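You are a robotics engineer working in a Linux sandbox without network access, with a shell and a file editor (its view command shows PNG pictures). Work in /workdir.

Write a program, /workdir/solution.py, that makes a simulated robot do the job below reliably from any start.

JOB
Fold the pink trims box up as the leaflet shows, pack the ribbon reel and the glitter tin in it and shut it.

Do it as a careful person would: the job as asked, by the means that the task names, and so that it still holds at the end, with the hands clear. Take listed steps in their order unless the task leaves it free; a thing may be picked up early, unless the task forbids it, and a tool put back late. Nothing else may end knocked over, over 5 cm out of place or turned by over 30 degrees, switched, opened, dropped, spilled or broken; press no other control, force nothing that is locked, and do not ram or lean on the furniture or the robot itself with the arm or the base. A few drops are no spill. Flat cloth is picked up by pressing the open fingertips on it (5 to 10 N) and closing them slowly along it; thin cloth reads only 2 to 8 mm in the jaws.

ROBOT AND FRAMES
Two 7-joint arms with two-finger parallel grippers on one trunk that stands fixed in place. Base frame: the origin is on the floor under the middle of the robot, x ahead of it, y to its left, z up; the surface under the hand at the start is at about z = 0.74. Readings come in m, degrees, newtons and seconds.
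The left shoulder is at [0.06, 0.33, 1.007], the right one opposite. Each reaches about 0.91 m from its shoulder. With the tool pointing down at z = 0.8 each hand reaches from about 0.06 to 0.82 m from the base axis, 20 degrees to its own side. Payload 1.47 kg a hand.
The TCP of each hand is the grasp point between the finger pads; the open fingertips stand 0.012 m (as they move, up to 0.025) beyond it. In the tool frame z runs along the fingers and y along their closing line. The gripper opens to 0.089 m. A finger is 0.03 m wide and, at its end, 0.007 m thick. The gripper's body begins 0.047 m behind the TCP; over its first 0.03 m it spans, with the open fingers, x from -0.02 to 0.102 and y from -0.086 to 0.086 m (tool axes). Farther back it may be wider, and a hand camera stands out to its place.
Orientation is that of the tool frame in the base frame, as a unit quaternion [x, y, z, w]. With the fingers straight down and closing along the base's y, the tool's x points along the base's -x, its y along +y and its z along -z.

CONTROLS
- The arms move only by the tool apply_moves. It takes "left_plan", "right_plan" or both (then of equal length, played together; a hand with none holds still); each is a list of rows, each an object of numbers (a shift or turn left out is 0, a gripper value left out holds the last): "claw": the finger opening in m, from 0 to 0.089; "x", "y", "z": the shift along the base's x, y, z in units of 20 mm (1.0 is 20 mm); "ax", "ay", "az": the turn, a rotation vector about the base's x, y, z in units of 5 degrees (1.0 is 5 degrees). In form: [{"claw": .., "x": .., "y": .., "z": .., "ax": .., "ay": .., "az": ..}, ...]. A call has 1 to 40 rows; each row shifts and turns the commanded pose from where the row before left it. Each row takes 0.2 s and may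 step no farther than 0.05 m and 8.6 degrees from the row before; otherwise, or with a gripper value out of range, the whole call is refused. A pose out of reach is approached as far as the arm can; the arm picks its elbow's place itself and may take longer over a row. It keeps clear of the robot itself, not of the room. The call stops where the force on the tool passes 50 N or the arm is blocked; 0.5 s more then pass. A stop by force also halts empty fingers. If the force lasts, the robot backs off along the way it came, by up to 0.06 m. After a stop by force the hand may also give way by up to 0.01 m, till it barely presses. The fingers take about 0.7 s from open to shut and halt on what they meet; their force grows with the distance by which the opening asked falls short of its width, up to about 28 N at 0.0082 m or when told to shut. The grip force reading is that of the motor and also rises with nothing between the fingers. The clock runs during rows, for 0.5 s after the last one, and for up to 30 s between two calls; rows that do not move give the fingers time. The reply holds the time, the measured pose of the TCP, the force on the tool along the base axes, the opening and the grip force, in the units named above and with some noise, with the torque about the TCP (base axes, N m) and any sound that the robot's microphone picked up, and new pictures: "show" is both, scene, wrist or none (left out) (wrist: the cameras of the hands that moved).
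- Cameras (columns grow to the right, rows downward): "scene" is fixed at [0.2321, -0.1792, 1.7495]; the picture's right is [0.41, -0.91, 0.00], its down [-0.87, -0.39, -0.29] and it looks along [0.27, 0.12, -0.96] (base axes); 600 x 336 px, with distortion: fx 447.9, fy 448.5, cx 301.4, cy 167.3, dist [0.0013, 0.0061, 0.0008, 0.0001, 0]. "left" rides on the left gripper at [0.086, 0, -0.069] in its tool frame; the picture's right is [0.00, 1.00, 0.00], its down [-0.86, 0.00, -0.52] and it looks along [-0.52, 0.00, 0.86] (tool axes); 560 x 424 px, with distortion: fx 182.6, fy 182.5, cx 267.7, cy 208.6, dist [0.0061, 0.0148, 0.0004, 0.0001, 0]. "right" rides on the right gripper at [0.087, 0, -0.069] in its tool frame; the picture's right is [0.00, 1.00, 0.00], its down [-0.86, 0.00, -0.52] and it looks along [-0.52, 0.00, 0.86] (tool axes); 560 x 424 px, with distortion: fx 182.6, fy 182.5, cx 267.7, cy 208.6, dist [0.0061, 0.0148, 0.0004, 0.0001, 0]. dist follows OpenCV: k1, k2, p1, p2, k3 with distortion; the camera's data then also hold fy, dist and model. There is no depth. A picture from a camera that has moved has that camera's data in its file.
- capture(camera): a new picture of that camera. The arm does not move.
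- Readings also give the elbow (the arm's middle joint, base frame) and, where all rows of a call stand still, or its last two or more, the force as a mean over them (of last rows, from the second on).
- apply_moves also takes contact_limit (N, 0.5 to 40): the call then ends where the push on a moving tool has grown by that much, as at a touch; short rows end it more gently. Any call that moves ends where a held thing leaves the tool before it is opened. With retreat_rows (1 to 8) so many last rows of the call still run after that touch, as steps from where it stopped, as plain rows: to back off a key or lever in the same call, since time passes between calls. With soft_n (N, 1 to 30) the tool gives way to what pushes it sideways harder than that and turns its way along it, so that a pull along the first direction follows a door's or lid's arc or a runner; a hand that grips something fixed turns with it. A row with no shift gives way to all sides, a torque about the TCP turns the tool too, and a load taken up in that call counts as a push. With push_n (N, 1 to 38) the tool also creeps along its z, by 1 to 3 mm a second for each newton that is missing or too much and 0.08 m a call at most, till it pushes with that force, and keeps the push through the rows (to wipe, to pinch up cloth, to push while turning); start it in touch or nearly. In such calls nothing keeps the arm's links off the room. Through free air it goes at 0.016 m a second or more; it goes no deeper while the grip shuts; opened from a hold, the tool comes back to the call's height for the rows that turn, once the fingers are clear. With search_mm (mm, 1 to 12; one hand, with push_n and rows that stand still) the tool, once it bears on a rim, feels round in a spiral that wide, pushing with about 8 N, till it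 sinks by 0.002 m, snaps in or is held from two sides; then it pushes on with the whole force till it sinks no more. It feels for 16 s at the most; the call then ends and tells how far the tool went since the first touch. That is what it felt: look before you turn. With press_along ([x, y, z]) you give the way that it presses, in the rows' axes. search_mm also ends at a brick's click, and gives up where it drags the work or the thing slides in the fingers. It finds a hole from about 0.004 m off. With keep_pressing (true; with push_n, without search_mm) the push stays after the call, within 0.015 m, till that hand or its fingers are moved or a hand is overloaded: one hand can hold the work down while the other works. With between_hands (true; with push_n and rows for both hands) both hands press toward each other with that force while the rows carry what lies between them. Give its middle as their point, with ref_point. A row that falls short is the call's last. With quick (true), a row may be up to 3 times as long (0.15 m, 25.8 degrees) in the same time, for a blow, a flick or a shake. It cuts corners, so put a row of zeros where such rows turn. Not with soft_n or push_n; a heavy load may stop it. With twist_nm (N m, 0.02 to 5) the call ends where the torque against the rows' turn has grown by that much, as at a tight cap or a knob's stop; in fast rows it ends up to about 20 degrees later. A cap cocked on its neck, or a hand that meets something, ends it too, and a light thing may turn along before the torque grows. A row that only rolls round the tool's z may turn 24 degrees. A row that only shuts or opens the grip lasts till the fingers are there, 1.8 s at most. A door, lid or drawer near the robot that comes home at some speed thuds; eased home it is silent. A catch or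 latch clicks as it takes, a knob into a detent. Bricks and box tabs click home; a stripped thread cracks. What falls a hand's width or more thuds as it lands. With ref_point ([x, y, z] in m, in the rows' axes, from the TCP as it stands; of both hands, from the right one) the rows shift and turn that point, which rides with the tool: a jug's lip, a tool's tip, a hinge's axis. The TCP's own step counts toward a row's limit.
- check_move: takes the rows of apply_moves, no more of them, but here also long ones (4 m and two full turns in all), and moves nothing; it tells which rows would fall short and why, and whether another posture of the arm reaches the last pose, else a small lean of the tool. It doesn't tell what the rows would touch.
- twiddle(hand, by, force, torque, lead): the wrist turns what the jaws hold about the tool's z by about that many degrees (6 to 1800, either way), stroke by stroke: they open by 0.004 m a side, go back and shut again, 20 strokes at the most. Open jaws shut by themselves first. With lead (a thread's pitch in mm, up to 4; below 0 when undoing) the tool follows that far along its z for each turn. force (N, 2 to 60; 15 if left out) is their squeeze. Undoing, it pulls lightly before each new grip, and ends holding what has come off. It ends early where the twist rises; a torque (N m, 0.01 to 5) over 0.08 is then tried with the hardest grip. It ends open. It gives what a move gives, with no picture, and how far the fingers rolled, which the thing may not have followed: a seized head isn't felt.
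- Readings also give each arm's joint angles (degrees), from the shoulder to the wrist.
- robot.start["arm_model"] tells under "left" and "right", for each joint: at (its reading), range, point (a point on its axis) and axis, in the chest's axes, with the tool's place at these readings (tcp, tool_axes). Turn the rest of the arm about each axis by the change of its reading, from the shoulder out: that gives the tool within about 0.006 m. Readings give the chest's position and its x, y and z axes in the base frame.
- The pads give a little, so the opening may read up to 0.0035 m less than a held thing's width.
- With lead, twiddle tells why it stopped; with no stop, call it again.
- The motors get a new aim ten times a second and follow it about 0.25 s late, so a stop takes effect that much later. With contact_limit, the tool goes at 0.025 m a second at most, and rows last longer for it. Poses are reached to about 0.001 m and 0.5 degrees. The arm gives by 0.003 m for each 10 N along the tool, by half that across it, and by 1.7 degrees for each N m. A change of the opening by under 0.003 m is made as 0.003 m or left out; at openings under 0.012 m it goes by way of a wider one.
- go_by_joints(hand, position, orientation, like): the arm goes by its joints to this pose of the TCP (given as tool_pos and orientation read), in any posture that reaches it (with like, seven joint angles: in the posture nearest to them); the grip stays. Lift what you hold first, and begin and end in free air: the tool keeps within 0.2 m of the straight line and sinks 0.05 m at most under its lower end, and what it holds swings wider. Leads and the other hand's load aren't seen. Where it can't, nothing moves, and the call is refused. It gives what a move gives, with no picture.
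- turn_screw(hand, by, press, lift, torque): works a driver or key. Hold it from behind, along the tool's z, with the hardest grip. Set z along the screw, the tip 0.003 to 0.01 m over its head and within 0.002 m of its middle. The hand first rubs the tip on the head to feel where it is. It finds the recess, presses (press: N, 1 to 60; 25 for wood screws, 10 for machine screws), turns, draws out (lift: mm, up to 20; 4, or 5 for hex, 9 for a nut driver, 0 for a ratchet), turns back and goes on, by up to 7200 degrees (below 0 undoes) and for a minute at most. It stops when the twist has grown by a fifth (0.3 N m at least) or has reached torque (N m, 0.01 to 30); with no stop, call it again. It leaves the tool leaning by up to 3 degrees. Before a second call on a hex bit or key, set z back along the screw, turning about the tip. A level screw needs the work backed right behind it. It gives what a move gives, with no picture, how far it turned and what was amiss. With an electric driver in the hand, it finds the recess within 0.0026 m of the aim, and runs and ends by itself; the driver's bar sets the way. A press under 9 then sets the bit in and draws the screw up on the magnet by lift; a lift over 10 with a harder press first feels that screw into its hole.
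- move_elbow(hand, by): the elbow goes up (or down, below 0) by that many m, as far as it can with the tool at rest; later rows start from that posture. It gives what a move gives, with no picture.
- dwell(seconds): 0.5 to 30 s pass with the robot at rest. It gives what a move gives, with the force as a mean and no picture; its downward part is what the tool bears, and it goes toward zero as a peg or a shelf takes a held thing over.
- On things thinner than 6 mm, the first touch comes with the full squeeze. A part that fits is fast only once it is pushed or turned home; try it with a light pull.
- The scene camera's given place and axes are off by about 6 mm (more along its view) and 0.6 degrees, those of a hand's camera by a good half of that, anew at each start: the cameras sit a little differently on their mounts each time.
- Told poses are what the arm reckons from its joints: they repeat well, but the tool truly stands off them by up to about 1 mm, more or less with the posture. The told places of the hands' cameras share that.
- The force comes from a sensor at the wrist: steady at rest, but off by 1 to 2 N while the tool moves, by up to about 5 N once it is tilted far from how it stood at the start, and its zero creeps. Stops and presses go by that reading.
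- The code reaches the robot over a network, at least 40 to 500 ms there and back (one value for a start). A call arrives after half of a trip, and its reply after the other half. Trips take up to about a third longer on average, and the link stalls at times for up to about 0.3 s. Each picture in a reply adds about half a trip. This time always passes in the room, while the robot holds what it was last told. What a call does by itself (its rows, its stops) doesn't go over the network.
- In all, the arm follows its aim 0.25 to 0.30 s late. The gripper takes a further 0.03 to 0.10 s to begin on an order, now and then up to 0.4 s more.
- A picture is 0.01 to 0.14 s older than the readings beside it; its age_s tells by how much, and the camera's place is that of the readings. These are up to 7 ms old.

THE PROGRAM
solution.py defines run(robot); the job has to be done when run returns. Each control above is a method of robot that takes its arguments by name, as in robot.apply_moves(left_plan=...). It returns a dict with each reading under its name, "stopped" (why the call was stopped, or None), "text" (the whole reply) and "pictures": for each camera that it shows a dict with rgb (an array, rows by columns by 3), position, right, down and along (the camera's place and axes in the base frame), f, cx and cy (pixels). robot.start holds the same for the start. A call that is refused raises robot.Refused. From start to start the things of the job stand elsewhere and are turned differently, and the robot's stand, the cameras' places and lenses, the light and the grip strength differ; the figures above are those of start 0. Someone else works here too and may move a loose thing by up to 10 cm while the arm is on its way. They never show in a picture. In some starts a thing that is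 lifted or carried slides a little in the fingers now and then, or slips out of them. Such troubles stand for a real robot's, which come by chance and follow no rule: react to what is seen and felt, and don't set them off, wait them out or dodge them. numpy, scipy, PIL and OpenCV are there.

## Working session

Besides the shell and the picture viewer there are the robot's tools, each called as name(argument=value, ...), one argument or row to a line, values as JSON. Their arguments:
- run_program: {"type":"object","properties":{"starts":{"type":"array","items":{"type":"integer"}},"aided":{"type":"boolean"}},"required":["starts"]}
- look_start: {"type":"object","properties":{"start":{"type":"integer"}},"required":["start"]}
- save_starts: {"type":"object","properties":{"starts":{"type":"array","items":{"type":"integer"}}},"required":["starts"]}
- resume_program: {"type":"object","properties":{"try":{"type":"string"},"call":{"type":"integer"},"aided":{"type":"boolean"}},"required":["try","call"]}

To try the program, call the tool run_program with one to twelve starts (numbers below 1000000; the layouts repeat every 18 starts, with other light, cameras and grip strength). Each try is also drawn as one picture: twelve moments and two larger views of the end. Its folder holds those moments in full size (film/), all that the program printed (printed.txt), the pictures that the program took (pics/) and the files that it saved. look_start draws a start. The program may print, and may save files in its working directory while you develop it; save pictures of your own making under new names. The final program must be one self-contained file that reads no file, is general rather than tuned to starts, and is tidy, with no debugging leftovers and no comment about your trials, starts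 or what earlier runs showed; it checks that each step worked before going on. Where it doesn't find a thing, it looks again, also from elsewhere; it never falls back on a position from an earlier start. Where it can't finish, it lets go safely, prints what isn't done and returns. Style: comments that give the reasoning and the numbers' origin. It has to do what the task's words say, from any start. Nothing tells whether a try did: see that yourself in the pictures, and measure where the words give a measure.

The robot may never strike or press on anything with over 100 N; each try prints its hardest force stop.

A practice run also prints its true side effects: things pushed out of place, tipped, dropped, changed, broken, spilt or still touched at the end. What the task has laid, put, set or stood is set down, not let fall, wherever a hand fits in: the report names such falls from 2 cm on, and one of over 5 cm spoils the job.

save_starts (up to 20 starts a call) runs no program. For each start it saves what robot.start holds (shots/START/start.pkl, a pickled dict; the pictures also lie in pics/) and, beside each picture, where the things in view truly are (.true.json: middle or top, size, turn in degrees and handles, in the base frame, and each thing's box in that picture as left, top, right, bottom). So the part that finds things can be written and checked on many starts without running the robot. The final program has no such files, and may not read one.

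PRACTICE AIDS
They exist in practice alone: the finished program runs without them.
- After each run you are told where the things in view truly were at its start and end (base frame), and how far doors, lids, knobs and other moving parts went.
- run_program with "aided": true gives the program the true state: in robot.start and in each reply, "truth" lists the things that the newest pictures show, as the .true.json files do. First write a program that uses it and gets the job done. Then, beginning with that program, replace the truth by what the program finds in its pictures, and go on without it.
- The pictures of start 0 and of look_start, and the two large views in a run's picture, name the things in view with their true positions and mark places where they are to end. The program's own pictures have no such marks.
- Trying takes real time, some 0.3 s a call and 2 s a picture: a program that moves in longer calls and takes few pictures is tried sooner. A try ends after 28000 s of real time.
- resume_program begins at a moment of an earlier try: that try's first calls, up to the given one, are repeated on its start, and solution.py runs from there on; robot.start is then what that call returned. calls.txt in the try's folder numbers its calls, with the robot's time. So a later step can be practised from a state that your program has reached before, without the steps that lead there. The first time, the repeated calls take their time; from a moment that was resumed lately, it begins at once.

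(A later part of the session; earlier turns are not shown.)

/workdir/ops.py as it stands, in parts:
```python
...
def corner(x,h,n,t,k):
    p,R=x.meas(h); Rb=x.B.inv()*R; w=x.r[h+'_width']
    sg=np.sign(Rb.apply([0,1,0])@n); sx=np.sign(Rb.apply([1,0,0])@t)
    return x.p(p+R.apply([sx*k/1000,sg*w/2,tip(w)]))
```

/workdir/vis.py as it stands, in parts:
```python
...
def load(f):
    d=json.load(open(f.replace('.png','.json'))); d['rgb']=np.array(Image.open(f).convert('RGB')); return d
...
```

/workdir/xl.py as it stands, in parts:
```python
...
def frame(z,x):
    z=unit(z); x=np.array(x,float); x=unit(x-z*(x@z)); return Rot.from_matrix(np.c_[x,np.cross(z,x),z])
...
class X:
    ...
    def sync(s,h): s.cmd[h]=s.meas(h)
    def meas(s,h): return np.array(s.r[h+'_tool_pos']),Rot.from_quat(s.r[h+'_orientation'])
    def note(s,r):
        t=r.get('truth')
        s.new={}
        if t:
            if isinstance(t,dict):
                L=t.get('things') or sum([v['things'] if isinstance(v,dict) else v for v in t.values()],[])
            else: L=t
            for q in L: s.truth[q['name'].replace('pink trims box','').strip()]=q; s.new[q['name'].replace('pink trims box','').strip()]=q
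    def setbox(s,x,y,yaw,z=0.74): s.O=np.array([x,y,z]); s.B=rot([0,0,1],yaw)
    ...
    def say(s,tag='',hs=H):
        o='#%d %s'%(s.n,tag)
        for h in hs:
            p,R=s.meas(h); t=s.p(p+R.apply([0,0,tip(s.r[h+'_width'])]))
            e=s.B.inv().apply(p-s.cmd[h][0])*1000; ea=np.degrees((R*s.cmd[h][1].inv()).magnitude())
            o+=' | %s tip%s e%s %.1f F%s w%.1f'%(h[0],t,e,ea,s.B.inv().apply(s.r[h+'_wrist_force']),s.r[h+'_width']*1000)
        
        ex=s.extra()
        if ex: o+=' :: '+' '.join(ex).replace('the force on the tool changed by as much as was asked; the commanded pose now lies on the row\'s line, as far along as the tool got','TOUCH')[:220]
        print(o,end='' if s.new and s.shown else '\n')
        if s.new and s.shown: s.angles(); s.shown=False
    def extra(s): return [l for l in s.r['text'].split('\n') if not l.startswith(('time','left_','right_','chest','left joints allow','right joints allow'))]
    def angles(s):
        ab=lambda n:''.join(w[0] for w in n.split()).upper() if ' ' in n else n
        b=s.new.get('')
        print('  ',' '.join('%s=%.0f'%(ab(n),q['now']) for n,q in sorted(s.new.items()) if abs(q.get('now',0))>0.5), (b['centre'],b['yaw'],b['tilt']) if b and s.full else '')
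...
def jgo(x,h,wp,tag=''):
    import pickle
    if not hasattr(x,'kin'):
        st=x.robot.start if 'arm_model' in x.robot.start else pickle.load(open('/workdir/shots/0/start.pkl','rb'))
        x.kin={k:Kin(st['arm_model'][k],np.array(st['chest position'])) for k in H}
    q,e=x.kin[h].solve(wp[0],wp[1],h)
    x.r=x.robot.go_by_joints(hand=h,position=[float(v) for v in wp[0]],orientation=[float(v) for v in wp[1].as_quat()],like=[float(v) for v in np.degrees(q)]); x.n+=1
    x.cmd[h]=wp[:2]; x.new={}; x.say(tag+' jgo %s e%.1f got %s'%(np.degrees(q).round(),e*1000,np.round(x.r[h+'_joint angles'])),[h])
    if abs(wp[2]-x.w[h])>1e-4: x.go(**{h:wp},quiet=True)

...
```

View /workdir/tmp/m.png

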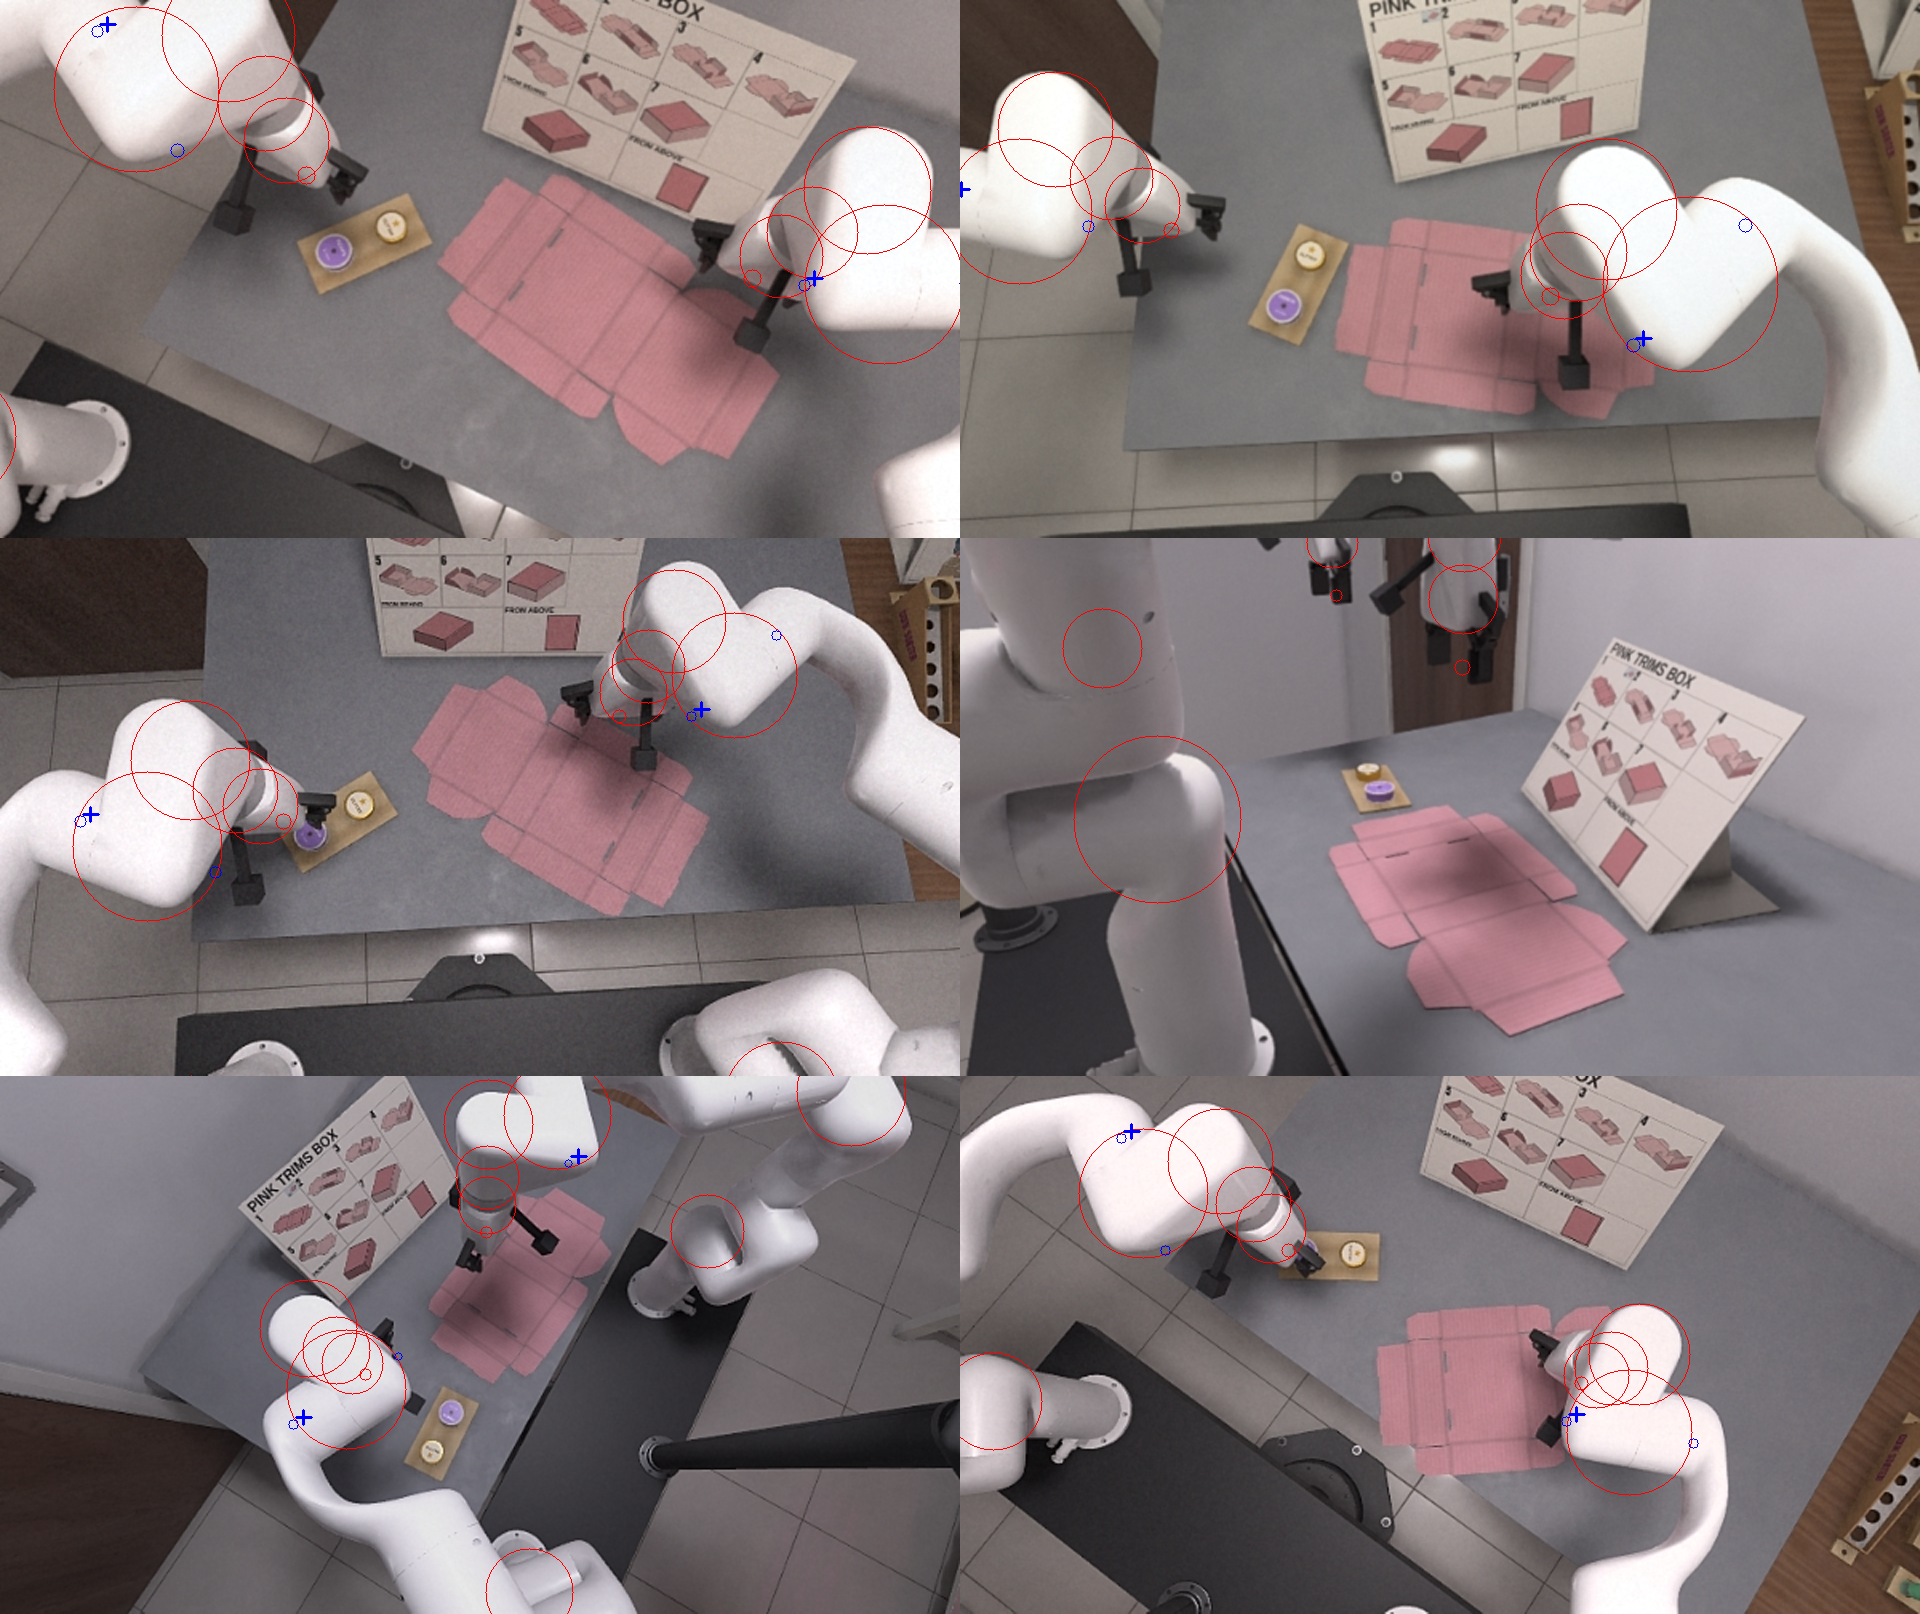

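```bash
mkdir -p /workdir/src && cd /workdir/src && cat > a_geom.py <<'EOF'
from collections import namedtuple
from itertools import product

import cv2
import numpy as np
from scipy.spatial.transform import Rotation

# Lengths are in mm and angles in degrees; metres appear only where the robot is addressed.
# Two frames are used, both with z = 0 on the table: the room (the robot's base axes) and
# the box (origin in the middle of its base, U along the front wall, V toward the lid).
U, V, Z = np.eye(3)
TABLE = 740.0
HANDS = ("left", "right")
OPEN = 89.0


class GiveUp(Exception):
    """A step that cannot be completed; the text says which."""


def other(hand):
    return HANDS[hand == "left"]


def unit(vector):
    return np.asarray(vector, float) / np.linalg.norm(vector)


def sin(degrees):
    return np.sin(np.radians(degrees))


def cos(degrees):
    return np.cos(np.radians(degrees))


def wrap(degrees):
    return (degrees + 180) % 360 - 180


def heading(degrees):
    return np.array([cos(degrees), sin(degrees), 0.0])


def turn(axis, degrees):
    return Rotation.from_rotvec(unit(axis) * degrees, degrees=True).as_matrix()


def lean(toward, degrees):
    """The rotation that tips an upright hand's wrist toward a level direction."""
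    return turn(np.cross(Z, toward), degrees)


def upright(camera):
    """Tool axes with the fingers straight down and the camera on the given side."""
    return np.column_stack([camera, np.cross(-Z, camera), -Z])


def tip_reach(width):
    """How far the fingertips stand beyond the TCP: they swing on a 55 mm crank."""
    return -29.9 + 55 * np.sqrt(1 - ((width - 18) / 110) ** 2)


# A pose of a hand: TCP, tool axes, opening, and the least number of rows to take to it.
Way = namedtuple("Way", "p R width rows", defaults=[1])


def tips_at(point, R, width, rows=1, offset=(0, 0)):
    """The pose that puts the middle between the fingertips (plus a tool x, y offset) at a point."""
    return Way(np.asarray(point, float) - R @ [*offset, tip_reach(width)], R, width, rows)


def pad_at(point, R, width, side, rows=1, corner=np.zeros(3)):
    """The pose that puts the end of the pad of the finger on `side` at a point: the middle
    of that 30 mm edge, or its corner in the direction `corner`."""
    offset = 15 * np.sign(R[:, 0] @ corner), width / 2 * np.sign(R[:, 1] @ side)
    return tips_at(point, R, width, rows, offset)


def raised(way, by):
    return way._replace(p=way.p + by * Z, rows=1)


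class Place(namedtuple("Place", "x y yaw")):
    """Where a thing lies on the table."""

    @property
    def R(self):
        c, s = cos(self.yaw), sin(self.yaw)
        return np.array([[c, -s, 0], [s, c, 0], [0, 0, 1]])

    def to_room(self, points):
        return np.asarray(points, float) @ self.R.T + [self.x, self.y, 0]

    def from_room(self, points):
        return (np.asarray(points, float) - [self.x, self.y, 0]) @ self.R

    def carry(self, way):
        return way._replace(p=self.to_room(way.p), R=self.R @ way.R)


# ---------------------------------------------------------------------------------------
# The blank, as measured on its pictures. The card is 3 mm thick and folds about its middle.

CARD = 3.0
SIDE_HINGE, SIDE_EDGE = 91.5, 145.0
EAR_HINGE = 68.0
WALL_HINGE, WALL_HEIGHT = 71.5, 53.0
FRONT_EDGE = 183.0
WING_HINGE, WING_EDGE = 87.0, 132.0
FLAP_HINGE, FLAP_EDGE = 257.8, 302.0

# A panel hangs on its parent by a crease through `hinge`; `out` points away from the crease.
Panel = namedtuple("Panel", "parent hinge out outline")


def mirrored(half):
    return half + [(-u, v) for u, v in half[::-1]]


def make_panels():
    panels = {
        "base": Panel(None, (0, 0), V, mirrored([(91.5, -71.5), (91.5, 71.5)])),
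        "front wall": Panel("base", (0, -71.5), -V, mirrored([(93, -124.3), (93, -71.5)])),
        "wall top": Panel("front wall", (0, -124.3), -V, mirrored([(93, -131.5), (93, -124.3)])),
        "inner wall": Panel("wall top", (0, -131.5), -V, mirrored(
            [(35, -183), (35, -186), (66, -186), (66, -183), (88, -183), (88, -131.5)])),
        "back wall": Panel("base", (0, 71.5), V, mirrored([(92, 71.5), (92, 124.8)])),
        "lid": Panel("back wall", (0, 124.8), V, mirrored([(87, 124.8), (87, 257.8)])),
        "lid flap": Panel("lid", (0, 257.8), V, mirrored([(81, 257.8), (71, 302)])),
    }
    ear = [(94.5, 68), (144, 68), (144, 110), (135, 129), (94.5, 129)]
    wing = [(87, 130), (110, 142), (125, 160), (132, 180), (132, 235), (87, 252)]
    for s, name in ((1, "right"), (-1, "left")):
        panels[name + " side"] = Panel("base", (s * 91.5, 0), s * U, [
            (s * 91.5, -68), (s * 145, -68), (s * 145, 68), (s * 91.5, 68)])
        panels[name + " lid wing"] = Panel("lid", (s * 87, 0), s * U, [(s * u, v) for u, v in wing])
        for e, end in ((1, "back"), (-1, "front")):
            panels[f"{name} {end} ear"] = Panel(
                name + " side", (0, e * 68), e * V, [(s * u, e * v) for u, v in ear])
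    return panels


PANELS = make_panels()


def named(sign):
    return "right" if sign > 0 else "left"


def fold(angles):
    """For each panel, the rotation and shift that take it from the flat blank to its place."""
    frames = {}
    for name, panel in PANELS.items():
        R, shift = frames.get(panel.parent, (np.eye(3), np.zeros(3)))
        angle = angles.get(name, 0)
        if angle:
            hinge = np.array([*panel.hinge, CARD / 2])
            bend = turn(np.cross(panel.out, Z), angle)
            R, shift = R @ bend, R @ (hinge - bend @ hinge) + shift
        frames[name] = R, shift
    return frames


def along_outline(outline, spacing):
    """Points at most `spacing` apart round a closed outline."""
    corners = np.array(outline, float)
    return np.vstack([np.linspace(a, b, int(np.linalg.norm(b - a) / spacing) + 1, endpoint=False)
                      for a, b in zip(corners, np.roll(corners, -1, 0))])


def card_points(angles, spacing=15):
    """Points on the rims of all panels, in the box frame."""
    points = []
    for name, (R, shift) in fold(angles).items():
        rim = along_outline(PANELS[name].outline, spacing)
        points.append(np.column_stack([rim, np.full(len(rim), CARD / 2)]) @ R.T + shift)
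    return np.vstack(points)
EOF
cat > b_arm.py <<'EOF'
from a_geom import *

# ---------------------------------------------------------------------------------------
# The arms. The robot keeps clear of itself only by stopping short, and not of the room at
# all, so postures are chosen beforehand on a model made of balls.

HAND_RADII = np.array([14, 14, 20, 20, 22, 16, 38, 42, 42, 45, 48])
ARM_RADII = np.concatenate([HAND_RADII, [55, 45, 42, 42, 50, 70, 60]])


def hand_balls(p, R, width):
    """Centres of the balls that cover a hand (fingers, knuckles, camera, bracket, body and
    wrist) for any number of poses."""
    p, R, width = np.reshape(p, (-1, 3)), np.reshape(R, (-1, 3, 3)), np.ravel(width)
    local = np.zeros((len(p), len(HAND_RADII), 3))
    local[:, :2, 1] = np.outer(width / 2 + 6, [1, -1])
    local[:, :2, 2] = tip_reach(width)[:, None] - 28
    local[:, 2:4, 1] = np.outer(25 + 0.46 * width, [1, -1])
    local[:, 2:4, 2] = -58
    local[:, 4:] = [(86, 0, -69), (55, 0, -100), (0, 0, -80), (0, 0, -115), (0, 0, -155),
                    (0, 0, -200), (0, 0, -247)]
    return p[:, None] + local @ R.transpose(0, 2, 1)


def stack(ways):
    return tuple(np.array([way[i] for way in ways], float) for i in range(3))


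class Arm:
    def __init__(self, start, hand):
        model = start["arm_model"][hand]
        axes = np.array(start["chest axes"])
        origin = np.array(start["chest position"]) * 1000 - TABLE * Z
        self.zero = np.array(model["at"], float)
        self.limits = np.array(model["range"], float)
        self.points = np.array(model["point"]) * 1000 @ axes + origin
        self.axes = np.array([unit(axis) for axis in model["axis"]]) @ axes
        self.tcp = np.array(model["tcp"]) * 1000 @ axes + origin
        self.tool = Rotation.from_matrix((np.array(model["tool_axes"]) @ axes).T).as_matrix()
        self.skew = np.array([np.cross(np.eye(3), axis) for axis in self.axes])
        # The two arms are alike but count their odd joints in opposite senses.
        self.sense = np.sign(self.axes[0, 2])

    def forward(self, joints):
        """TCP, tool axes, joint points and joint axes for rows of joint angles."""
        change = np.reshape(joints, (-1, 7)) - self.zero
        R, shift = np.tile(np.eye(3), (len(change), 1, 1)), np.zeros((len(change), 3))
        points, axes = np.zeros((2, len(change), 7, 3))
        for i, skew in enumerate(self.skew):
            points[:, i], axes[:, i] = R @ self.points[i] + shift, R @ self.axes[i]
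            angle = change[:, i, None, None]
            R = R @ (np.eye(3) + sin(angle) * skew + (1 - cos(angle)) * (skew @ skew))
            shift = points[:, i] - R @ self.points[i]
        return R @ self.tcp + shift, R @ self.tool, points, axes

    def solve(self, p, R, swivel):
        """Joint angles for poses, with the elbow swung `swivel` degrees out of the upright
        plane, and the ease of each posture: the degrees it has to spare (below 0: not reached)."""
        p, R = np.reshape(p, (-1, 3)), np.reshape(R, (-1, 3, 3))
        out = p - 200 * R[:, :, 2] - self.points[0]
        joints = np.tile([0.0, 20, 0, 100, 0, 60, 0], (len(p), 1))
        joints[:, 2] = swivel
        joints[:, 0] = self.sense * np.degrees(np.arctan2(out[:, 1], out[:, 0])) - joints[:, 2]
        free = [0, 1, 3, 4, 5]
        for _ in range(22):
            tcp, tool, points, axes = self.forward(joints)
            miss = np.hstack([p - tcp, 300 * (R[:, :, 2] - tool[:, :, 2])])
            slope = np.concatenate([np.cross(axes, tcp[:, None] - points),
                                    300 * np.cross(axes, tool[:, None, :, 2])], 2)[:, free]
            step = np.linalg.solve(slope @ slope.transpose(0, 2, 1) + 100 * np.eye(5),
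                                   slope @ miss[..., None])[..., 0]
            joints[:, free] += np.degrees(step / np.maximum(1, np.abs(step).max(1) / 0.4)[:, None])
        # The last joint only rolls the tool, so it follows from the rest.
        _, tool, _, axes = self.forward(joints)
        have, want = tool[:, :, 0], R[:, :, 0]
        joints[:, 6] += np.degrees(np.arctan2((np.cross(have, want) * axes[:, 6]).sum(1),
                                              (have * want).sum(1)))
        joints = wrap(joints)
        spare = np.minimum(joints - self.limits[:, 0], self.limits[:, 1] - joints).min(1)
        # The elbow is straight at 23 degrees. The wrist is straight at 0, where the arm's own
        # solver swings it about unforeseeably.
        ease = np.minimum.reduce([spare + 10, joints[:, 3] - 25, 1.5 * (joints[:, 5] - 5)])
        return joints, np.where((np.abs(miss).max(1) < 1.5) & (spare > 0), ease, -100.0)

    def balls(self, joints, width):
        tcp, tool, points, axes = self.forward(joints)
        wrist, elbow = points[:, 5], points[:, 3]
        side, back = -self.sense * axes[:, 5], -self.sense * axes[:, 4]
        links = [wrist, wrist + 70 * side, wrist + 75 * side + 80 * back,
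                 wrist + 40 * side + 160 * back, wrist + 240 * back, elbow, (elbow + points[:, 1]) / 2]
        return np.concatenate([hand_balls(tcp, tool, np.broadcast_to(width, len(tcp))),
                               np.stack(links, 1)], 1)


def gaps(balls, radii, points, sizes=0):
    """For each set of balls, the least gap to any of the given points (or balls of `sizes`)."""
    points = np.reshape(points, (-1, 3))
    flat = balls.reshape(-1, 3)
    squares = (flat ** 2).sum(1)[:, None] + (points ** 2).sum(1) - 2 * flat @ points.T
    nearest = (np.sqrt(np.maximum(squares, 0)) - sizes).min(1)
    return (nearest.reshape(balls.shape[:2]) - radii).min(1)
EOF
cd /workdir && cat > tmp/t1.py <<'EOF'
import sys; sys.path.insert(0,'/workdir/src')
from b_arm import *
import pickle,time
np.set_printoptions(precision=1,suppress=True,linewidth=200)
s=pickle.load(open('shots/0/start.pkl','rb'))
for h in HANDS:
    a=Arm(s,h); print(a.forward(s[h+'_joint angles'])[0], a.balls(s[h+'_joint angles'],89)[0,-7:])
    for sw in (-70,-40,0,40,70):
        t=time.time()
        W=[pad_at([390,-200,0],lean(-U,l)@upright(-V),89,-U) for l in (0,20,40)]
        q,e=a.solve(*stack(W)[:2],sw); print(h,sw,q.round(),e, a.forward(q)[2][0,3]); 
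EOF
python3 tmp/t1.py
```

```text
[[446.3 122.8 306.8]] [[380.8 159.9 553.9]
 [415.4 220.8 553.9]
 [350.6 263.4 573.9]
 [265.9 271.3 593.9]
 [178.8 274.8 613.8]
 [ 74.6 331.5 564.4]
 [ 67.2 330.8 415.7]]
left -70 [[ 94.  76. -70.  75.  70.  75. -65.]
 [109.  74. -70.  90.  63.  53. -60.]
 [121.  79. -70. 100.  54.  35. -47.]] [49.5 53.6 44.3] [ 88.6  38.7 321.2]
left -40 [[ 82.  59. -40.  77.  40.  59. -56.]
 [ 92.  52. -40.  94.  21.  35. -39.]
 [ 98.  48. -40. 103. -23.  24.   2.]] [52.  45.2 28.6] [133.1  67.1 385.9]
left 0 [[ 55.  50.   0.  79.  -0.  51. -35.]
 [ 59.  43.   0.  93. -29.  37.  -9.]
 [ 64.  40.   0.  99. -64.  40.  25.]] [54.1 48.  52.9] [209.1 119.1 414.9]
left 40 [[ 28.  59.  40.  77. -40.  59. -15.]
 [ 29.  51.  40.  90. -64.  53.   8.]
 [ 34.  48.  40.  98. -87.  61.  30.]] [52.  65.2 72.6] [283.4 173.3 385.8]
left 70 [[  15.   76.   70.   75.  -70.   75.   -5.]
 [  14.   71.   70.   89.  -90.   75.   12.]
 [  17.   70.   70.   98. -109.   84.   27.]] [49.5 57.2 58.4] [324.9 205.7 321. ]
[[ 556.6 -360.9  249.2]] [[ 487.2 -393.1  495.8]
 [ 516.7 -456.5  495.9]
 [ 447.4 -494.3  510. ]
 [ 361.2 -495.7  524.2]
 [ 272.9 -492.6  538.3]
 [ 151.1 -495.   497.5]
 [ 105.5 -412.5  382.3]]
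right -70 [[  94.   39.  -70.  139.   61.   43.   67.]
 [  88.   12.  -70.  161.  -25.   -6.  136.]
 [  95.   11.  -70.  152. -147.   14.  -97.]] [  51.6 -100.    13.4] [  96.9 -127.4  482. ]
right -40 [[  62.   17.  -40.  143.   25.   26.   91.]
 [  52.    9.  -40.  154.  -62.   -2.  166.]
 [  62.    4.  -40.  154. -139.   19. -111.]] [31.3 -9.9 20.6] [ 146.4 -237.3  536.4]
right 0 [[  19.   12.    0.  144.   -0.   23.  109.]
 [  11.    8.    0.  152.  -76.    4.  177.]
 [  22.    3.    0.  155. -137.   20. -114.]] [  27.6 -100.    23. ] [ 166.9 -292.9  542.4]
right 40 [[ -24.   17.   40.  143.  -25.   26.  127.]
 [ -29.   10.   40.  151.  -83.   10. -180.]
 [   2.   26.   40.  164.   47.  -55.   78.]] [  31.3 -100.   -89.5] [ 185.2 -349.2  536.4]
right 70 [[ -55.   39.   70.  139.  -61.   43.  152.]
 [ -58.   23.   70.  150.  -90.   24. -178.]
 [ -30.   64.   70.  158.   50.  -85.   46.]] [  33.3 -100.  -134.9] [ 214.5 -466.3  481.9]
```

```bash
cd /workdir/src && cat > c_rig.py <<'EOF'
from b_arm import *

# ---------------------------------------------------------------------------------------
# Moving the hands.

ROW_KEYS = ("x", "y", "z", "ax", "ay", "az")
SHIFT_UNIT, TURN_UNIT = 20.0, 5.0
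DOWN = [0.0, 0.0, -1.0]


class Rig:
    """The robot in room coordinates, with a record of the poses last asked of it."""

    def __init__(self, robot):
        self.robot = robot
        self.reading = robot.start
        self.arms = {hand: Arm(START(robot), hand) for hand in HANDS}
        self.aim = {hand: self.pose(hand) for hand in HANDS}

    def pose(self, hand):
        p = np.array(self.reading[hand + "_tool_pos"]) * 1000 - TABLE * Z
        R = Rotation.from_quat(self.reading[hand + "_orientation"]).as_matrix()
        return Way(p, R, float(np.clip(self.reading[hand + "_width"] * 1000, 0, OPEN)))

    def force(self, hand):
        return np.array(self.reading[hand + "_wrist_force"])

    def joints(self, hand):
        return np.array(self.reading[hand + "_joint angles"])

    def balls(self, hand):
        return self.arms[hand].balls(self.joints(hand), self.pose(hand).width)[0]

    def rows(self, hand, ways, step, swing):
        """Rows through the poses. The robot keeps two decimals of each number, so the rows
        are rounded here and what is lost is carried on to the next one."""
        p, R, width = self.aim[hand][:3]
        rows = []
        for way in ways:
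            p0, R0 = p, R
            spin = Rotation.from_matrix(way.R @ R0.T).as_rotvec(degrees=True)
            count = int(max(way.rows, np.ceil(np.linalg.norm(way.p - p0) / step),
                            np.ceil(np.linalg.norm(spin) / swing)))
            for part in np.arange(1, count + 1) / count:
                goal = Rotation.from_rotvec(spin * part, degrees=True) * Rotation.from_matrix(R0 @ R.T)
                shift = np.round((p0 + (way.p - p0) * part - p) / SHIFT_UNIT, 2)
                twist = np.round(goal.as_rotvec(degrees=True) / TURN_UNIT, 2)
                p = p + shift * SHIFT_UNIT
                R = Rotation.from_rotvec(twist * TURN_UNIT, degrees=True).as_matrix() @ R
                rows.append(dict(zip(ROW_KEYS, map(float, [*shift, *twist]))))
                if abs(way.width - width) > 0.6:
                    rows[-1]["claw"] = round(float(np.clip(way.width, 0, OPEN)) / 1000, 4)
            width = way.width
        return rows, Way(p, R, width)

    def move(self, hand, ways, step=35, swing=8, **options):
        """Take a hand through poses; tells whether it got to the last without being stopped."""
        rows, end = self.rows(hand, ways, step, swing)
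        for first in range(0, len(rows), 40):
            self.reading = self.robot.apply_moves(**{hand + "_plan": rows[first:first + 40]}, **options)
            LOG(self, hand, end, options)
            if self.reading["stopped"]:
                self.aim[hand] = self.pose(hand)
                return False
        # A hand that presses finds its own depth.
        self.aim[hand] = self.pose(hand)._replace(width=end.width) if "push_n" in options else end
        return True

    def jump(self, hand, way, joints):
        """Go to a pose by the joints, in the given posture."""
        self.reading = self.robot.go_by_joints(
            hand=hand, position=[float(v) for v in (way.p + TABLE * Z) / 1000],
            orientation=[float(v) for v in Rotation.from_matrix(way.R).as_quat()],
            like=[float(v) for v in joints])
        self.aim[hand] = way._replace(width=self.aim[hand].width)
        LOG(self, hand, way, {'like': joints})

    def shift(self, hand, by, width=None, rows=1, **options):
        aim = self.aim[hand]
        return self.move(hand, [Way(aim.p + by, aim.R, aim.width if width is None else width, rows)], **options)

#DEV
import pickle
def START(robot):
    return robot.start if 'arm_model' in robot.start else pickle.load(open('/workdir/shots/0/start.pkl','rb'))
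class Dev:
    n=0; box=Place(0,0,0); loud=False; truth={}; new={}; tag=''
np.set_printoptions(precision=1,suppress=True,linewidth=200)
def NOTE(r):
    Dev.new={q['name'].replace('pink trims box','').strip():q for q in (r.get('truth') or [])}
    Dev.truth.update(Dev.new)
def ANGLES():
    ab=lambda n:''.join(w[0] for w in n.split()).upper() if ' ' in n else n
    b=Dev.new.get('')
    return ' '.join('%s=%.0f'%(ab(n),q['now']) for n,q in sorted(Dev.new.items()) if abs(q.get('now',0))>0.9)+(' tilt%d'%b['tilt'] if b and b['tilt'] else '')
def LOG(rig,hand,end,options):
    Dev.n+=1; r=rig.reading
    ex=[l for l in r['text'].split('\n') if not l.startswith(('time','left_','right_','chest','left joints allow','right joints allow'))]
    if 'show' in options: NOTE(r)
    if not(ex or Dev.loud or 'show' in options or Dev.tag): return
    w=rig.pose(hand); B=Dev.box
    o='#%d %s %s tip%s e%s F%s w%.0f'%(Dev.n,Dev.tag,hand[0],B.from_room(w.p+w.R[:,2]*tip_reach(w.width)),(w.p-end.p)@B.R,rig.force(hand)@B.R,w.width)
    if 'like' in options: o+=' like %s got %s'%(np.round(options['like']),rig.joints(hand).round())
    if 'show' in options: o+=' '+ANGLES()
    if ex: o+=' :: '+' '.join(ex).replace('the force on the tool changed by as much as was asked; the commanded pose now lies on the row\'s line, as far along as the tool got','TOUCH')[:200]
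    print(o); Dev.tag=''
EOF
cat > d_plan.py <<'EOF'
from c_rig import *

# ---------------------------------------------------------------------------------------
# Choosing hands and postures, and getting there.

SWIVELS = (0, -35, 35, -65, 65)
# Where each hand waits: on its own side, above everything but the leaflet.
PARKS = {"left": (330, 290, 230), "right": (330, -400, 230)}
GOOD = 35.0  # so many degrees or mm to spare are as good as any more

Plan = namedtuple("Plan", "worker variant swivel stand stand_swivel score")


def holding_poses(points, leans=(0, 20, 32, 44)):
    """Poses of a shut hand whose fingertips rest on the given points, leaning every way."""
    poses = []
    for point, tilt, camera in product(points, leans, range(0, 360, 30)):
        for toward in range(0, 360, 30) if tilt else [0]:
            R = lean(heading(toward), tilt) @ upright(heading(camera))
            # The two shut fingertips make a face of 30 by 10 mm, which touches with its lowest corner.
            low = R @ [-15 * np.sign(R[2, 0].round(3)), -5 * np.sign(R[2, 1].round(3)), 0]
            poses.append(tips_at(np.array(point) - low, R, 0))
    return poses


class Planner:
    def __init__(self, rig, room):
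        self.rig, self.room = rig, room

    def clearance(self, balls, card=None):
        """For each set of balls, the room that it leaves to the leaflet, the table and the card.
        The fingers are meant to touch the last two and are left out there."""
        radii = ARM_RADII[:balls.shape[1]]
        room = np.minimum(self.room.leaflet_gaps(balls, radii), (balls[:, 2:, 2] - radii[2:]).min(1))
        return room if card is None or not len(card) else np.minimum(room, gaps(balls, radii, card))

    def postures(self, hand, ways):
        """For each elbow swivel: the worst ease along the poses, and the balls of the arm."""
        arm, (p, R, width) = self.rig.arms[hand], stack(ways)
        for swivel in SWIVELS:
            joints, ease = arm.solve(p, R, swivel)
            # Neighbouring poses must not lie on the two sides of a joint's dead zone.
            if np.abs(np.diff(joints, axis=0)).max(initial=0) < 120:
                yield swivel, ease.min(), arm.balls(joints, width)

    def choose(self, box, variants, stands=None, card=None, costs=None, hands=HANDS):
        """Pick the working hand and one of the variants (lists of poses in the box frame), and
        for the other hand one of the holding poses, so that both have the most to spare.
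        `card` holds points of raised panels for the holding hand to avoid; `costs(variant)`
        gives a handicap for each holding pose."""
        best = Plan(None, None, 0, None, 0, -np.inf)
        for worker in hands:
            options = []
            for index, ways in enumerate(variants):
                for swivel, ease, balls in self.postures(worker, [box.carry(way) for way in ways]):
                    spare = min(GOOD, ease, 2 * self.clearance(balls).min() + 15)
                    options.append((spare - 0.08 * abs(swivel), spare, index, swivel, balls))
            options.sort(key=lambda option: -option[0])
            if stands is None:
                for score, _, index, swivel, _ in options[:1]:
                    if score > best.score:
                        best = Plan(worker, index, swivel, None, 0, score)
                continue
            holds = None
            for score, spare, index, swivel, balls in options[:8]:
                if score <= max(best.score, -20):
                    break
                holds = holds or self.holds(other(worker), box, stands, card)
                which, swivels, hold_spare, hold_balls, handicap = holds
                if not len(which):
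                    break
                apart = gaps(hold_balls, ARM_RADII, balls, np.tile(ARM_RADII, len(balls)))
                scores = (np.minimum(np.minimum(hold_spare, spare), 1.5 * apart) - 0.08 * abs(swivel)
                          - handicap - (costs(index)[which] if costs else 0))
                top = scores.argmax()
                if scores[top] > best.score:
                    best = Plan(worker, index, swivel, stands[which[top]], swivels[top], scores[top])
        return best

    def holds(self, hand, box, stands, card):
        """The holding poses that a hand can take, with their postures."""
        p, R, width = stack(stands)
        p, R = box.to_room(p), box.R @ R
        room = 2 * self.clearance(hand_balls(p, R, width), None if card is None else box.to_room(card)) + 15
        free = np.flatnonzero(room > 15)
        which, swivels = np.tile(free, 3), np.repeat(SWIVELS[:3], len(free))
        joints, ease = self.rig.arms[hand].solve(p[which], R[which], swivels)
        fit = ease > 5
        which, swivels = which[fit], swivels[fit]
        balls = self.rig.arms[hand].balls(joints[fit], width[which])
        spare = np.minimum.reduce([ease[fit], room[which], 2 * self.clearance(balls) + 15])
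        tilt = np.degrees(np.arccos(np.clip(-R[which, 2, 2], -1, 1)))
        return which, swivels, spare, balls, 0.08 * np.abs(swivels) + 0.12 * tilt

    # -- travelling

    def path_room(self, hand, start, end, width, card, others=True):
        """The least room along the straight line in joint angles between two postures."""
        balls = self.rig.arms[hand].balls(np.linspace(start, end, 25), width)
        room = self.clearance(balls, card).min()
        if others:
            room = min(room, gaps(balls, ARM_RADII, self.rig.balls(other(hand)), ARM_RADII).min())
        return room

    def park_pose(self, hand):
        way = tips_at(PARKS[hand], upright(U), self.rig.aim[hand].width)
        return way, self.rig.arms[hand].solve(way.p, way.R, 0)[0][0]

    def rise(self, hand, height):
        """Lift a hand straight up until its fingertips are at least so high."""
        pose = self.rig.pose(hand)
        lowest = (hand_balls(*pose[:3])[0, :, 2] - HAND_RADII).min() - 14
        if lowest < height - 10:
            self.rig.shift(hand, (height - lowest) * Z)

    def park(self, hand, card):
        self.rise(hand, card[:, 2].max() + 45)
        self.rig.jump(hand, *self.park_pose(hand))

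    def travel(self, hand, way, swivel, card, may_evict=True):
        """Bring a hand through free air to a pose high above the card (points in the room)."""
        rig = self.rig
        self.rise(hand, card[:, 2].max() + 45)
        if abs(way.width - rig.aim[hand].width) > 0.6:
            rig.shift(hand, 0, way.width)
        goal = rig.arms[hand].solve(way.p, way.R, swivel)[0][0]
        here = rig.joints(hand)
        if self.path_room(hand, here, goal, way.width, card) < 12:
            _, parked = self.park_pose(hand)
            if may_evict and min(self.path_room(hand, a, b, way.width, card)
                                 for a, b in ((here, parked), (parked, goal))) < 12:
                self.park(other(hand), card)
            if self.path_room(hand, here, goal, way.width, card) < 12:
                self.park(hand, card)
        rig.jump(hand, way, goal)
EOF
cat > e_ops.py <<'EOF'
from d_plan import *

class Room:
    """truth stand-in"""
    def __init__(s,q):
        s.leaf=Place(q['centre'][0]*1000,q['centre'][1]*1000,q['yaw']+90)
    def leaflet_gaps(s,balls,radii):
        p=s.leaf.from_room(balls)+[96,0,0]
        up=unit([193,0,265]); t=np.clip(p@up,0,328); y=np.clip(p[...,1],-210,210)
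        return (np.linalg.norm(p-t[...,None]*up-y[...,None]*V,axis=-1)-radii).min(1)

PIV={'':(0,0),'left side':(-91.5,0),'right side':(91.5,0),'back wall':(0,71.5),'front wall':(0,-71.5),'inside':(0,2),'lid':(0,124.8),'lid flap':(0,257.8),'wall top':(0,-124.3),'inner wall':(0,-131.5)}
def truth_place():
    A=[];B=[]
    for n,p in PIV.items():
        if n in Dev.new:
            q=Dev.new[n]; c=q.get('pivot') or q.get('centre') or q.get('top')
            if abs(p[1])>100 and c[2]>0.743: continue
            A.append(p); B.append(np.array(c[:2])*1000)
    if len(A)<3: return None
    A=np.array(A)@[1,1j]; B=np.array(B)@[1,1j]
    th=np.angle(((B-B.mean())*(A-A.mean()).conj()).sum()); o=B.mean()-np.exp(1j*th)*A.mean()
    return Place(o.real,o.imag,np.degrees(th))

def scoop_ways(edge,out,along,camera,over,P={}):
    """edge: point of the edge on the table"""
    g=dict(a0=10,a1=22,roll=14,yaw=5,z=0.2); g.update(P)
    sense=np.cross(out,along)@Z
    def at(depth,z,tilt,roll,yaw,corner,rows):
        R=turn(Z,yaw*sense)@lean(out,tilt)@lean(along,roll)@upright(camera)
        return pad_at(edge-depth*out+15*corner*along+z*Z,R,OPEN,out,rows,corner*along)
    a0,a1,r,y,z=g['a0'],g['a1'],g['roll'],g['yaw'],g['z']
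    near=[at(-8,10,a0,-3,-y,-1,1),at(-5,z,a0,-3,-y,-1,3)]
    load=at(over,z,a0,-3,-y,-1,3)
    under=[at(over,z+30*sin(r),a0+3,r,-y,-1,3),at(over+1,z+1.3,a1,r,3,1,2),at(over+2.5,z+4,a1+3,r/2,2,1,2)]
    return near,load,under

def arc_ways(hinge,out,camera,length,angles,tilt=25,give=3,inset=9):
    ways=[]
    for a in angles:
        slope=max(a,90-tilt); s=min(inset,3+a*inset/45)
        p=hinge+out*(length*cos(a)+1.5*sin(a)-s*cos(slope)-give)+Z*(1.5+length*sin(a)-1.5*cos(a)-s*sin(slope))
        ways.append(pad_at(p,lean(out,tilt)@upright(camera),OPEN,out))
    return ways

class Job:
    def __init__(s,robot):
        s.robot=robot; s.rig=Rig(robot); NOTE(robot.start)
        if 'trims box leaflet' not in Dev.truth or not truth_place(): s.cap('scene')
        s.room=Room(Dev.truth['trims box leaflet']); s.plan=Planner(s.rig,s.room)
        s.box=Dev.box=truth_place(); s.angles={}; s.note_angles()
    def cap(s,c):
        r=s.robot.capture(camera=c); Dev.n+=1; NOTE(r)
    def note_angles(s):
        s.angles.update({n:q['now'] for n,q in Dev.new.items() if 'now' in q})
    def look(s,cams=('scene',)):
        for c in cams+('left','right'):
            s.cap(c); s.note_angles(); b=truth_place()
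            if b: break
        print('#%d look %.1f %.1f %.1f d%s %.1f'%(Dev.n,*b,s.box.from_room([b.x,b.y,0])[:2],wrap(b.yaw-s.box.yaw)),ANGLES())
        s.box=Dev.box=b
    def card(s): return s.box.to_room(card_points(s.angles))
    def go(s,hand,ways,tag='',**k):
        Dev.tag=tag
        return s.rig.move(hand,[s.box.carry(w) for w in ways],**k)
    def hover(s,way):
        top=card_points(s.angles)[:,2].max()
        low=(hand_balls(*way[:3])[0,:,2]-HAND_RADII).min()-14
        return raised(way,max(top+45,70)-low)
    def setup(s,variants,points=None,sweeps=(),push=None,hands=HANDS,press=22):
        """push: (variant->point, direction)"""
        variants=[[s.hover(v[0])]+v for v in variants]
        if points is None:
            p=s.plan.choose(s.box,variants,hands=hands)
        else:
            stands=holding_poses(points)
            card=np.vstack([card_points({**s.angles,**a}) for a in ({},*sweeps)]); card=card[card[:,2]>12]
            tips=np.array([w.p+w.R[:,2]*tip_reach(0) for w in stands])
            costs=None
            if push: costs=lambda i:0.1*np.abs(np.cross(tips-push[0][i],push[1])[:,2])
            p=s.plan.choose(s.box,variants,stands,card,costs,hands)
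        print('plan',p.worker,'var',p.variant,'sw',p.swivel,p.stand_swivel,'score %.0f'%p.score,'' if p.stand is None else 'stand %s z%s x%s'%(p.stand.p+p.stand.R[:,2]*25,(p.stand.R[:,2]*100).round(),(p.stand.R[:,0]*100).round()))
        if p.worker is None: raise GiveUp('no plan')
        w,h=p.worker,other(p.worker)
        for hand in HANDS: s.plan.rise(hand,card_points(s.angles)[:,2].max()+45)
        if p.stand is not None:
            s.plan.travel(h,s.box.carry(s.hover(p.stand)),p.stand_swivel,s.card())
            if gaps(s.rig.arms[h].balls(s.rig.arms[h].solve(*s.box.carry(p.stand)[:2],p.stand_swivel)[0],0),ARM_RADII,s.rig.balls(w),ARM_RADII)[0]<10: s.plan.park(w,s.card())
            s.hold(h,p.stand,press,None if not push else push[1])
        s.plan.travel(w,s.box.carry(variants[p.variant][0]),p.swivel,s.card(),p.stand is None)
        s.look()
        return w,p.variant
    def hold(s,h,stand,press,push=None):
        s.go(h,[raised(stand,12),raised(stand,2.5)._replace(rows=2)])
        f0=s.rig.force(h); k=dict(push_n=press,keep_pressing=True,press_along=DOWN)
        s.rig.shift(h,0,rows=4,**k)
        d=(s.rig.force(h)-f0)*[1,1,0]
        if push is not None: d=d-2*s.box.R@push
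        Dev.tag='hold'; s.rig.shift(h,d/2,rows=3,**k)
    def scoop(s,h,edge,out,along,camera,after,load=5.5,P={},step=False):
        near,_,_=scoop_ways(edge,out,along,camera,0,P)
        s.go(h,near); f0=s.rig.force(h); over=1.5+load/1.6
        for i in range(3):
            _,ld,under=scoop_ways(edge,out,along,camera,over,P)
            s.go(h,[ld],'load'); f=(s.rig.force(h)-f0)@s.box.R@out
            if f>load-1.2: break
            over+=(load-f)/1.6
        if step:
            for w in under+after: s.go(h,[w],show='wrist')
        else: s.go(h,under+after,'scoop',show='wrist')
    def side(s,sg,hands=HANDS,step=False):
        out=sg*U; name=named(sg)+' side'; V_=[]; D=[]
        for t,c in product((V,-V),(V,-V)):
            hinge=SIDE_HINGE*out+25*t; edge=SIDE_EDGE*out+25*t
            near,ld,under=scoop_ways(edge,out,t,c,5)
            V_.append(near[1:]+under[:2]+arc_ways(hinge,out,c,53.5,[50,90,130])); D.append((hinge,edge,t,c))
        h,i=s.setup(V_,[(u*sg,v,3) for u in (-30,0) for v in (-45,-20,20,45)],[{name:a} for a in (90,130)],([d[1] for d in D],-out),hands)
        hinge,edge,t,c=D[i]
        s.scoop(h,edge,out,t,c,arc_ways(hinge,out,c,53.5,[16,24,32,40,50]),step=step)
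        s.note_angles()
        s.go(h,arc_ways(hinge,out,c,53.5,np.linspace(60,130,7)),'fold',show='wrist')
        back=arc_ways(hinge,out,c,53.5,[110,90,70,50])
        s.go(h,back+[raised(back[-1],60)]); s.look()
        return s.angles.get(name,0)>50
    def drag(s,sg,goal):
        out=sg*U; a=s.angles[named(sg)+' side']; V_=[]
        for c in (V,-V):
            R=lean(out,12)@upright(c)
            V_.append([tips_at([(SIDE_HINGE+8)*sg,0,24],R,45),tips_at([(SIDE_HINGE+4)*sg,0,20],R,0,4)])
        ends=[[Way(s.box.from_room(goal.to_room(w.p)),s.box.R.T@goal.R@w.R,w.width) for w in v] for v in V_]
        for hand in HANDS: s.plan.rise(hand,110)
        p=s.plan.choose(s.box,[[s.hover(v[0])]+v+e for v,e in zip(V_,ends)])
        h=p.worker; v=V_[p.variant]; print('drag',h,p.score)
        s.plan.park(other(h),s.card())
        s.plan.travel(h,s.box.carry(s.hover(v[0])),p.swivel,s.card()); s.look()
        s.go(h,[v[0],v[1]],'pinch'); s.box=Dev.box=goal
        s.go(h,[raised(v[1],0.5)],'drag',step=15,swing=2)
        s.go(h,[v[0]._replace(rows=3),s.hover(v[0])]); s.look()
    def ear(s,sg,e,peakw=24,hands=HANDS,step=False):
        out=sg*U; name='%s %s ear'%(named(sg),'back' if e>0 else 'front'); V_=[]
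        for c in (V,-V):
            R=upright(c)
            at=lambda u,v,w,rows=1:pad_at([u*sg,v*e,22],R,w,-out,rows)
            V_.append([at(142,106,20),at(105,106,20,3),at(85,104,60,3),at(68,96,60,2),at(57,78,60,2),at(54,55,60,2),at(58,30,60,2),at(97-peakw,28,peakw,4),at(97-peakw,28,peakw,2),at(56,35,60,3),at(54,65,60,2)])
        sw=[{named(sg)+' side':a,name:b} for a in (68,95) for b in (0,45,90,130,165)]
        h,i=s.setup(V_,[(u*sg,v*e,3) for u in (-45,-15) for v in (-40,-10,20)],sw,([np.array([0,100*e,0])]*2,-out*0.5),hands,press=15)
        v=V_[i]
        if step:
            for w in v: s.go(h,[w],show='wrist')
        else:
            s.go(h,v[:9],'ear',show='wrist'); s.go(h,v[9:])
        s.go(h,[raised(v[-1],80)]); s.look()
EOF
cd /workdir; cat > solution.py <<'EOF'
import sys,os; sys.path.insert(0,'/workdir/src')
from e_ops import *
def run(robot):
    j=Job(robot)
    if not j.side(1,step=True): return
    j.drag(1,Place(450,-200,180))
    if not j.side(-1,step=True): return
EOF
cat > tmp/t2.py <<'EOF'
import sys; sys.path.insert(0,'/workdir/src')
from e_ops import *
import pickle,time,json
class Stop(Exception): pass
class Rb:
    def __init__(s,k):
        s.start=pickle.load(open(f'shots/{k}/start.pkl','rb')); s.start['truth']=sum([json.load(open(f'shots/{k}/pics/000_{c}.true.json'))['things'] for c in ('scene','right','left')],[])
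    def apply_moves(s,**k): raise Stop
    go_by_joints=apply_moves
for k in range(18):
    j=Job(Rb(k)); t=time.time(); print(k,np.round(j.box),end=' ')
    try: j.side(1 if cos(j.box.yaw)<0 else -1)
    except (Stop,GiveUp): pass
print(time.time()-t)
EOF
python3 tmp/t2.py
```

```text
0 [ 537. -191.  168.] plan left var 0 sw 0 0 score 29 stand [-27.5  31.4  10.8] z[ 60. -35. -72.] x[ 12.  93. -35.]
1 [ 593. -159.  144.] plan left var 0 sw -65 0 score 24 stand [-27.5  31.4  10.8] z[ 60. -35. -72.] x[ 12.  93. -35.]
2 [ 459. -155.  169.] plan left var 0 sw 35 0 score 26 stand [-27.5  31.4  10.8] z[ 60. -35. -72.] x[ 12.  93. -35.]
3 [ 529.  -85. -147.] plan left var 2 sw 35 0 score 25 stand [-33.2   6.5  10.7] z[ -0. -53. -85.] x[ 50.  73. -46.]
4 [ 578. -284.  177.] plan left var 2 sw -35 0 score 19 stand [-28.  -23.5   6. ] z[ 35. -60. -72.] x[87. 50. -0.]
5 [ 460. -197.  -34.] plan left var 3 sw 35 0 score 25 stand [ 27.5 -31.4  10.8] z[-60.  35. -72.] x[12. 93. 35.]
6 [ 525. -113. -157.] plan left var 0 sw 0 0 score 29 stand [-33.2  33.4  13.3] z[ -0. -69. -72.] x[-50. -62.  60.]
7 [ 526. -184. -178.] plan left var 0 sw 0 0 score 29 stand [-34.6  32.   10.8] z[ 35. -60. -72.] x[ 57.  74. -35.]
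8 [ 345. -152.  174.] plan left var 0 sw 35 0 score 26 stand [-27.5  31.4  10.8] z[ 60. -35. -72.] x[ 12.  93. -35.]
9 [ 664. -196.  168.] plan left var 2 sw -35 0 score 24 stand [-3.9  5.8  8.7] z[ 26. -46. -85.] x[ 54.  80. -26.]
10 [ 507. -191. -161.] plan left var 2 sw 35 0 score 25 stand [-33.9   5.8   8.7] z[ 26. -46. -85.] x[ 54.  80. -26.]
11 [ 605. -119. -169.] plan left var 0 sw 0 0 score 26 stand [-33.2  33.4  13.3] z[ -0. -69. -72.] x[-50. -62.  60.]
12 [ 426. -142.  175.] plan left var 0 sw 35 0 score 26 stand [-27.5  31.4  10.8] z[ 60. -35. -72.] x[ 12.  93. -35.]
13 [ 448. -210.  174.] plan left var 0 sw 0 0 score 29 stand [-27.5  31.4  10.8] z[ 60. -35. -72.] x[ 12.  93. -35.]
14 [ 480. -197. -141.] plan left var 2 sw 0 0 score 28 stand [-26.    6.7  10.7] z[ 26. -46. -85.] x[  7.  89. -46.]
15 [ 506. -178.  147.] plan left var 0 sw -65 0 score 24 stand [-27.5  31.4  10.8] z[ 60. -35. -72.] x[ 12.  93. -35.]
16 [ 576. -258. -178.] plan left var 3 sw -65 0 score 20 stand [-3.2 30.2  7.7] z[ -0. -34. -94.] x[ 50.  81. -30.]
17 [339. -89. 174.] plan left var 0 sw 35 0 score 24 stand [-26.5  22.    6. ] z[ 60.  35. -72.] x[-50.  87.   0.]
1.3244993686676025
```

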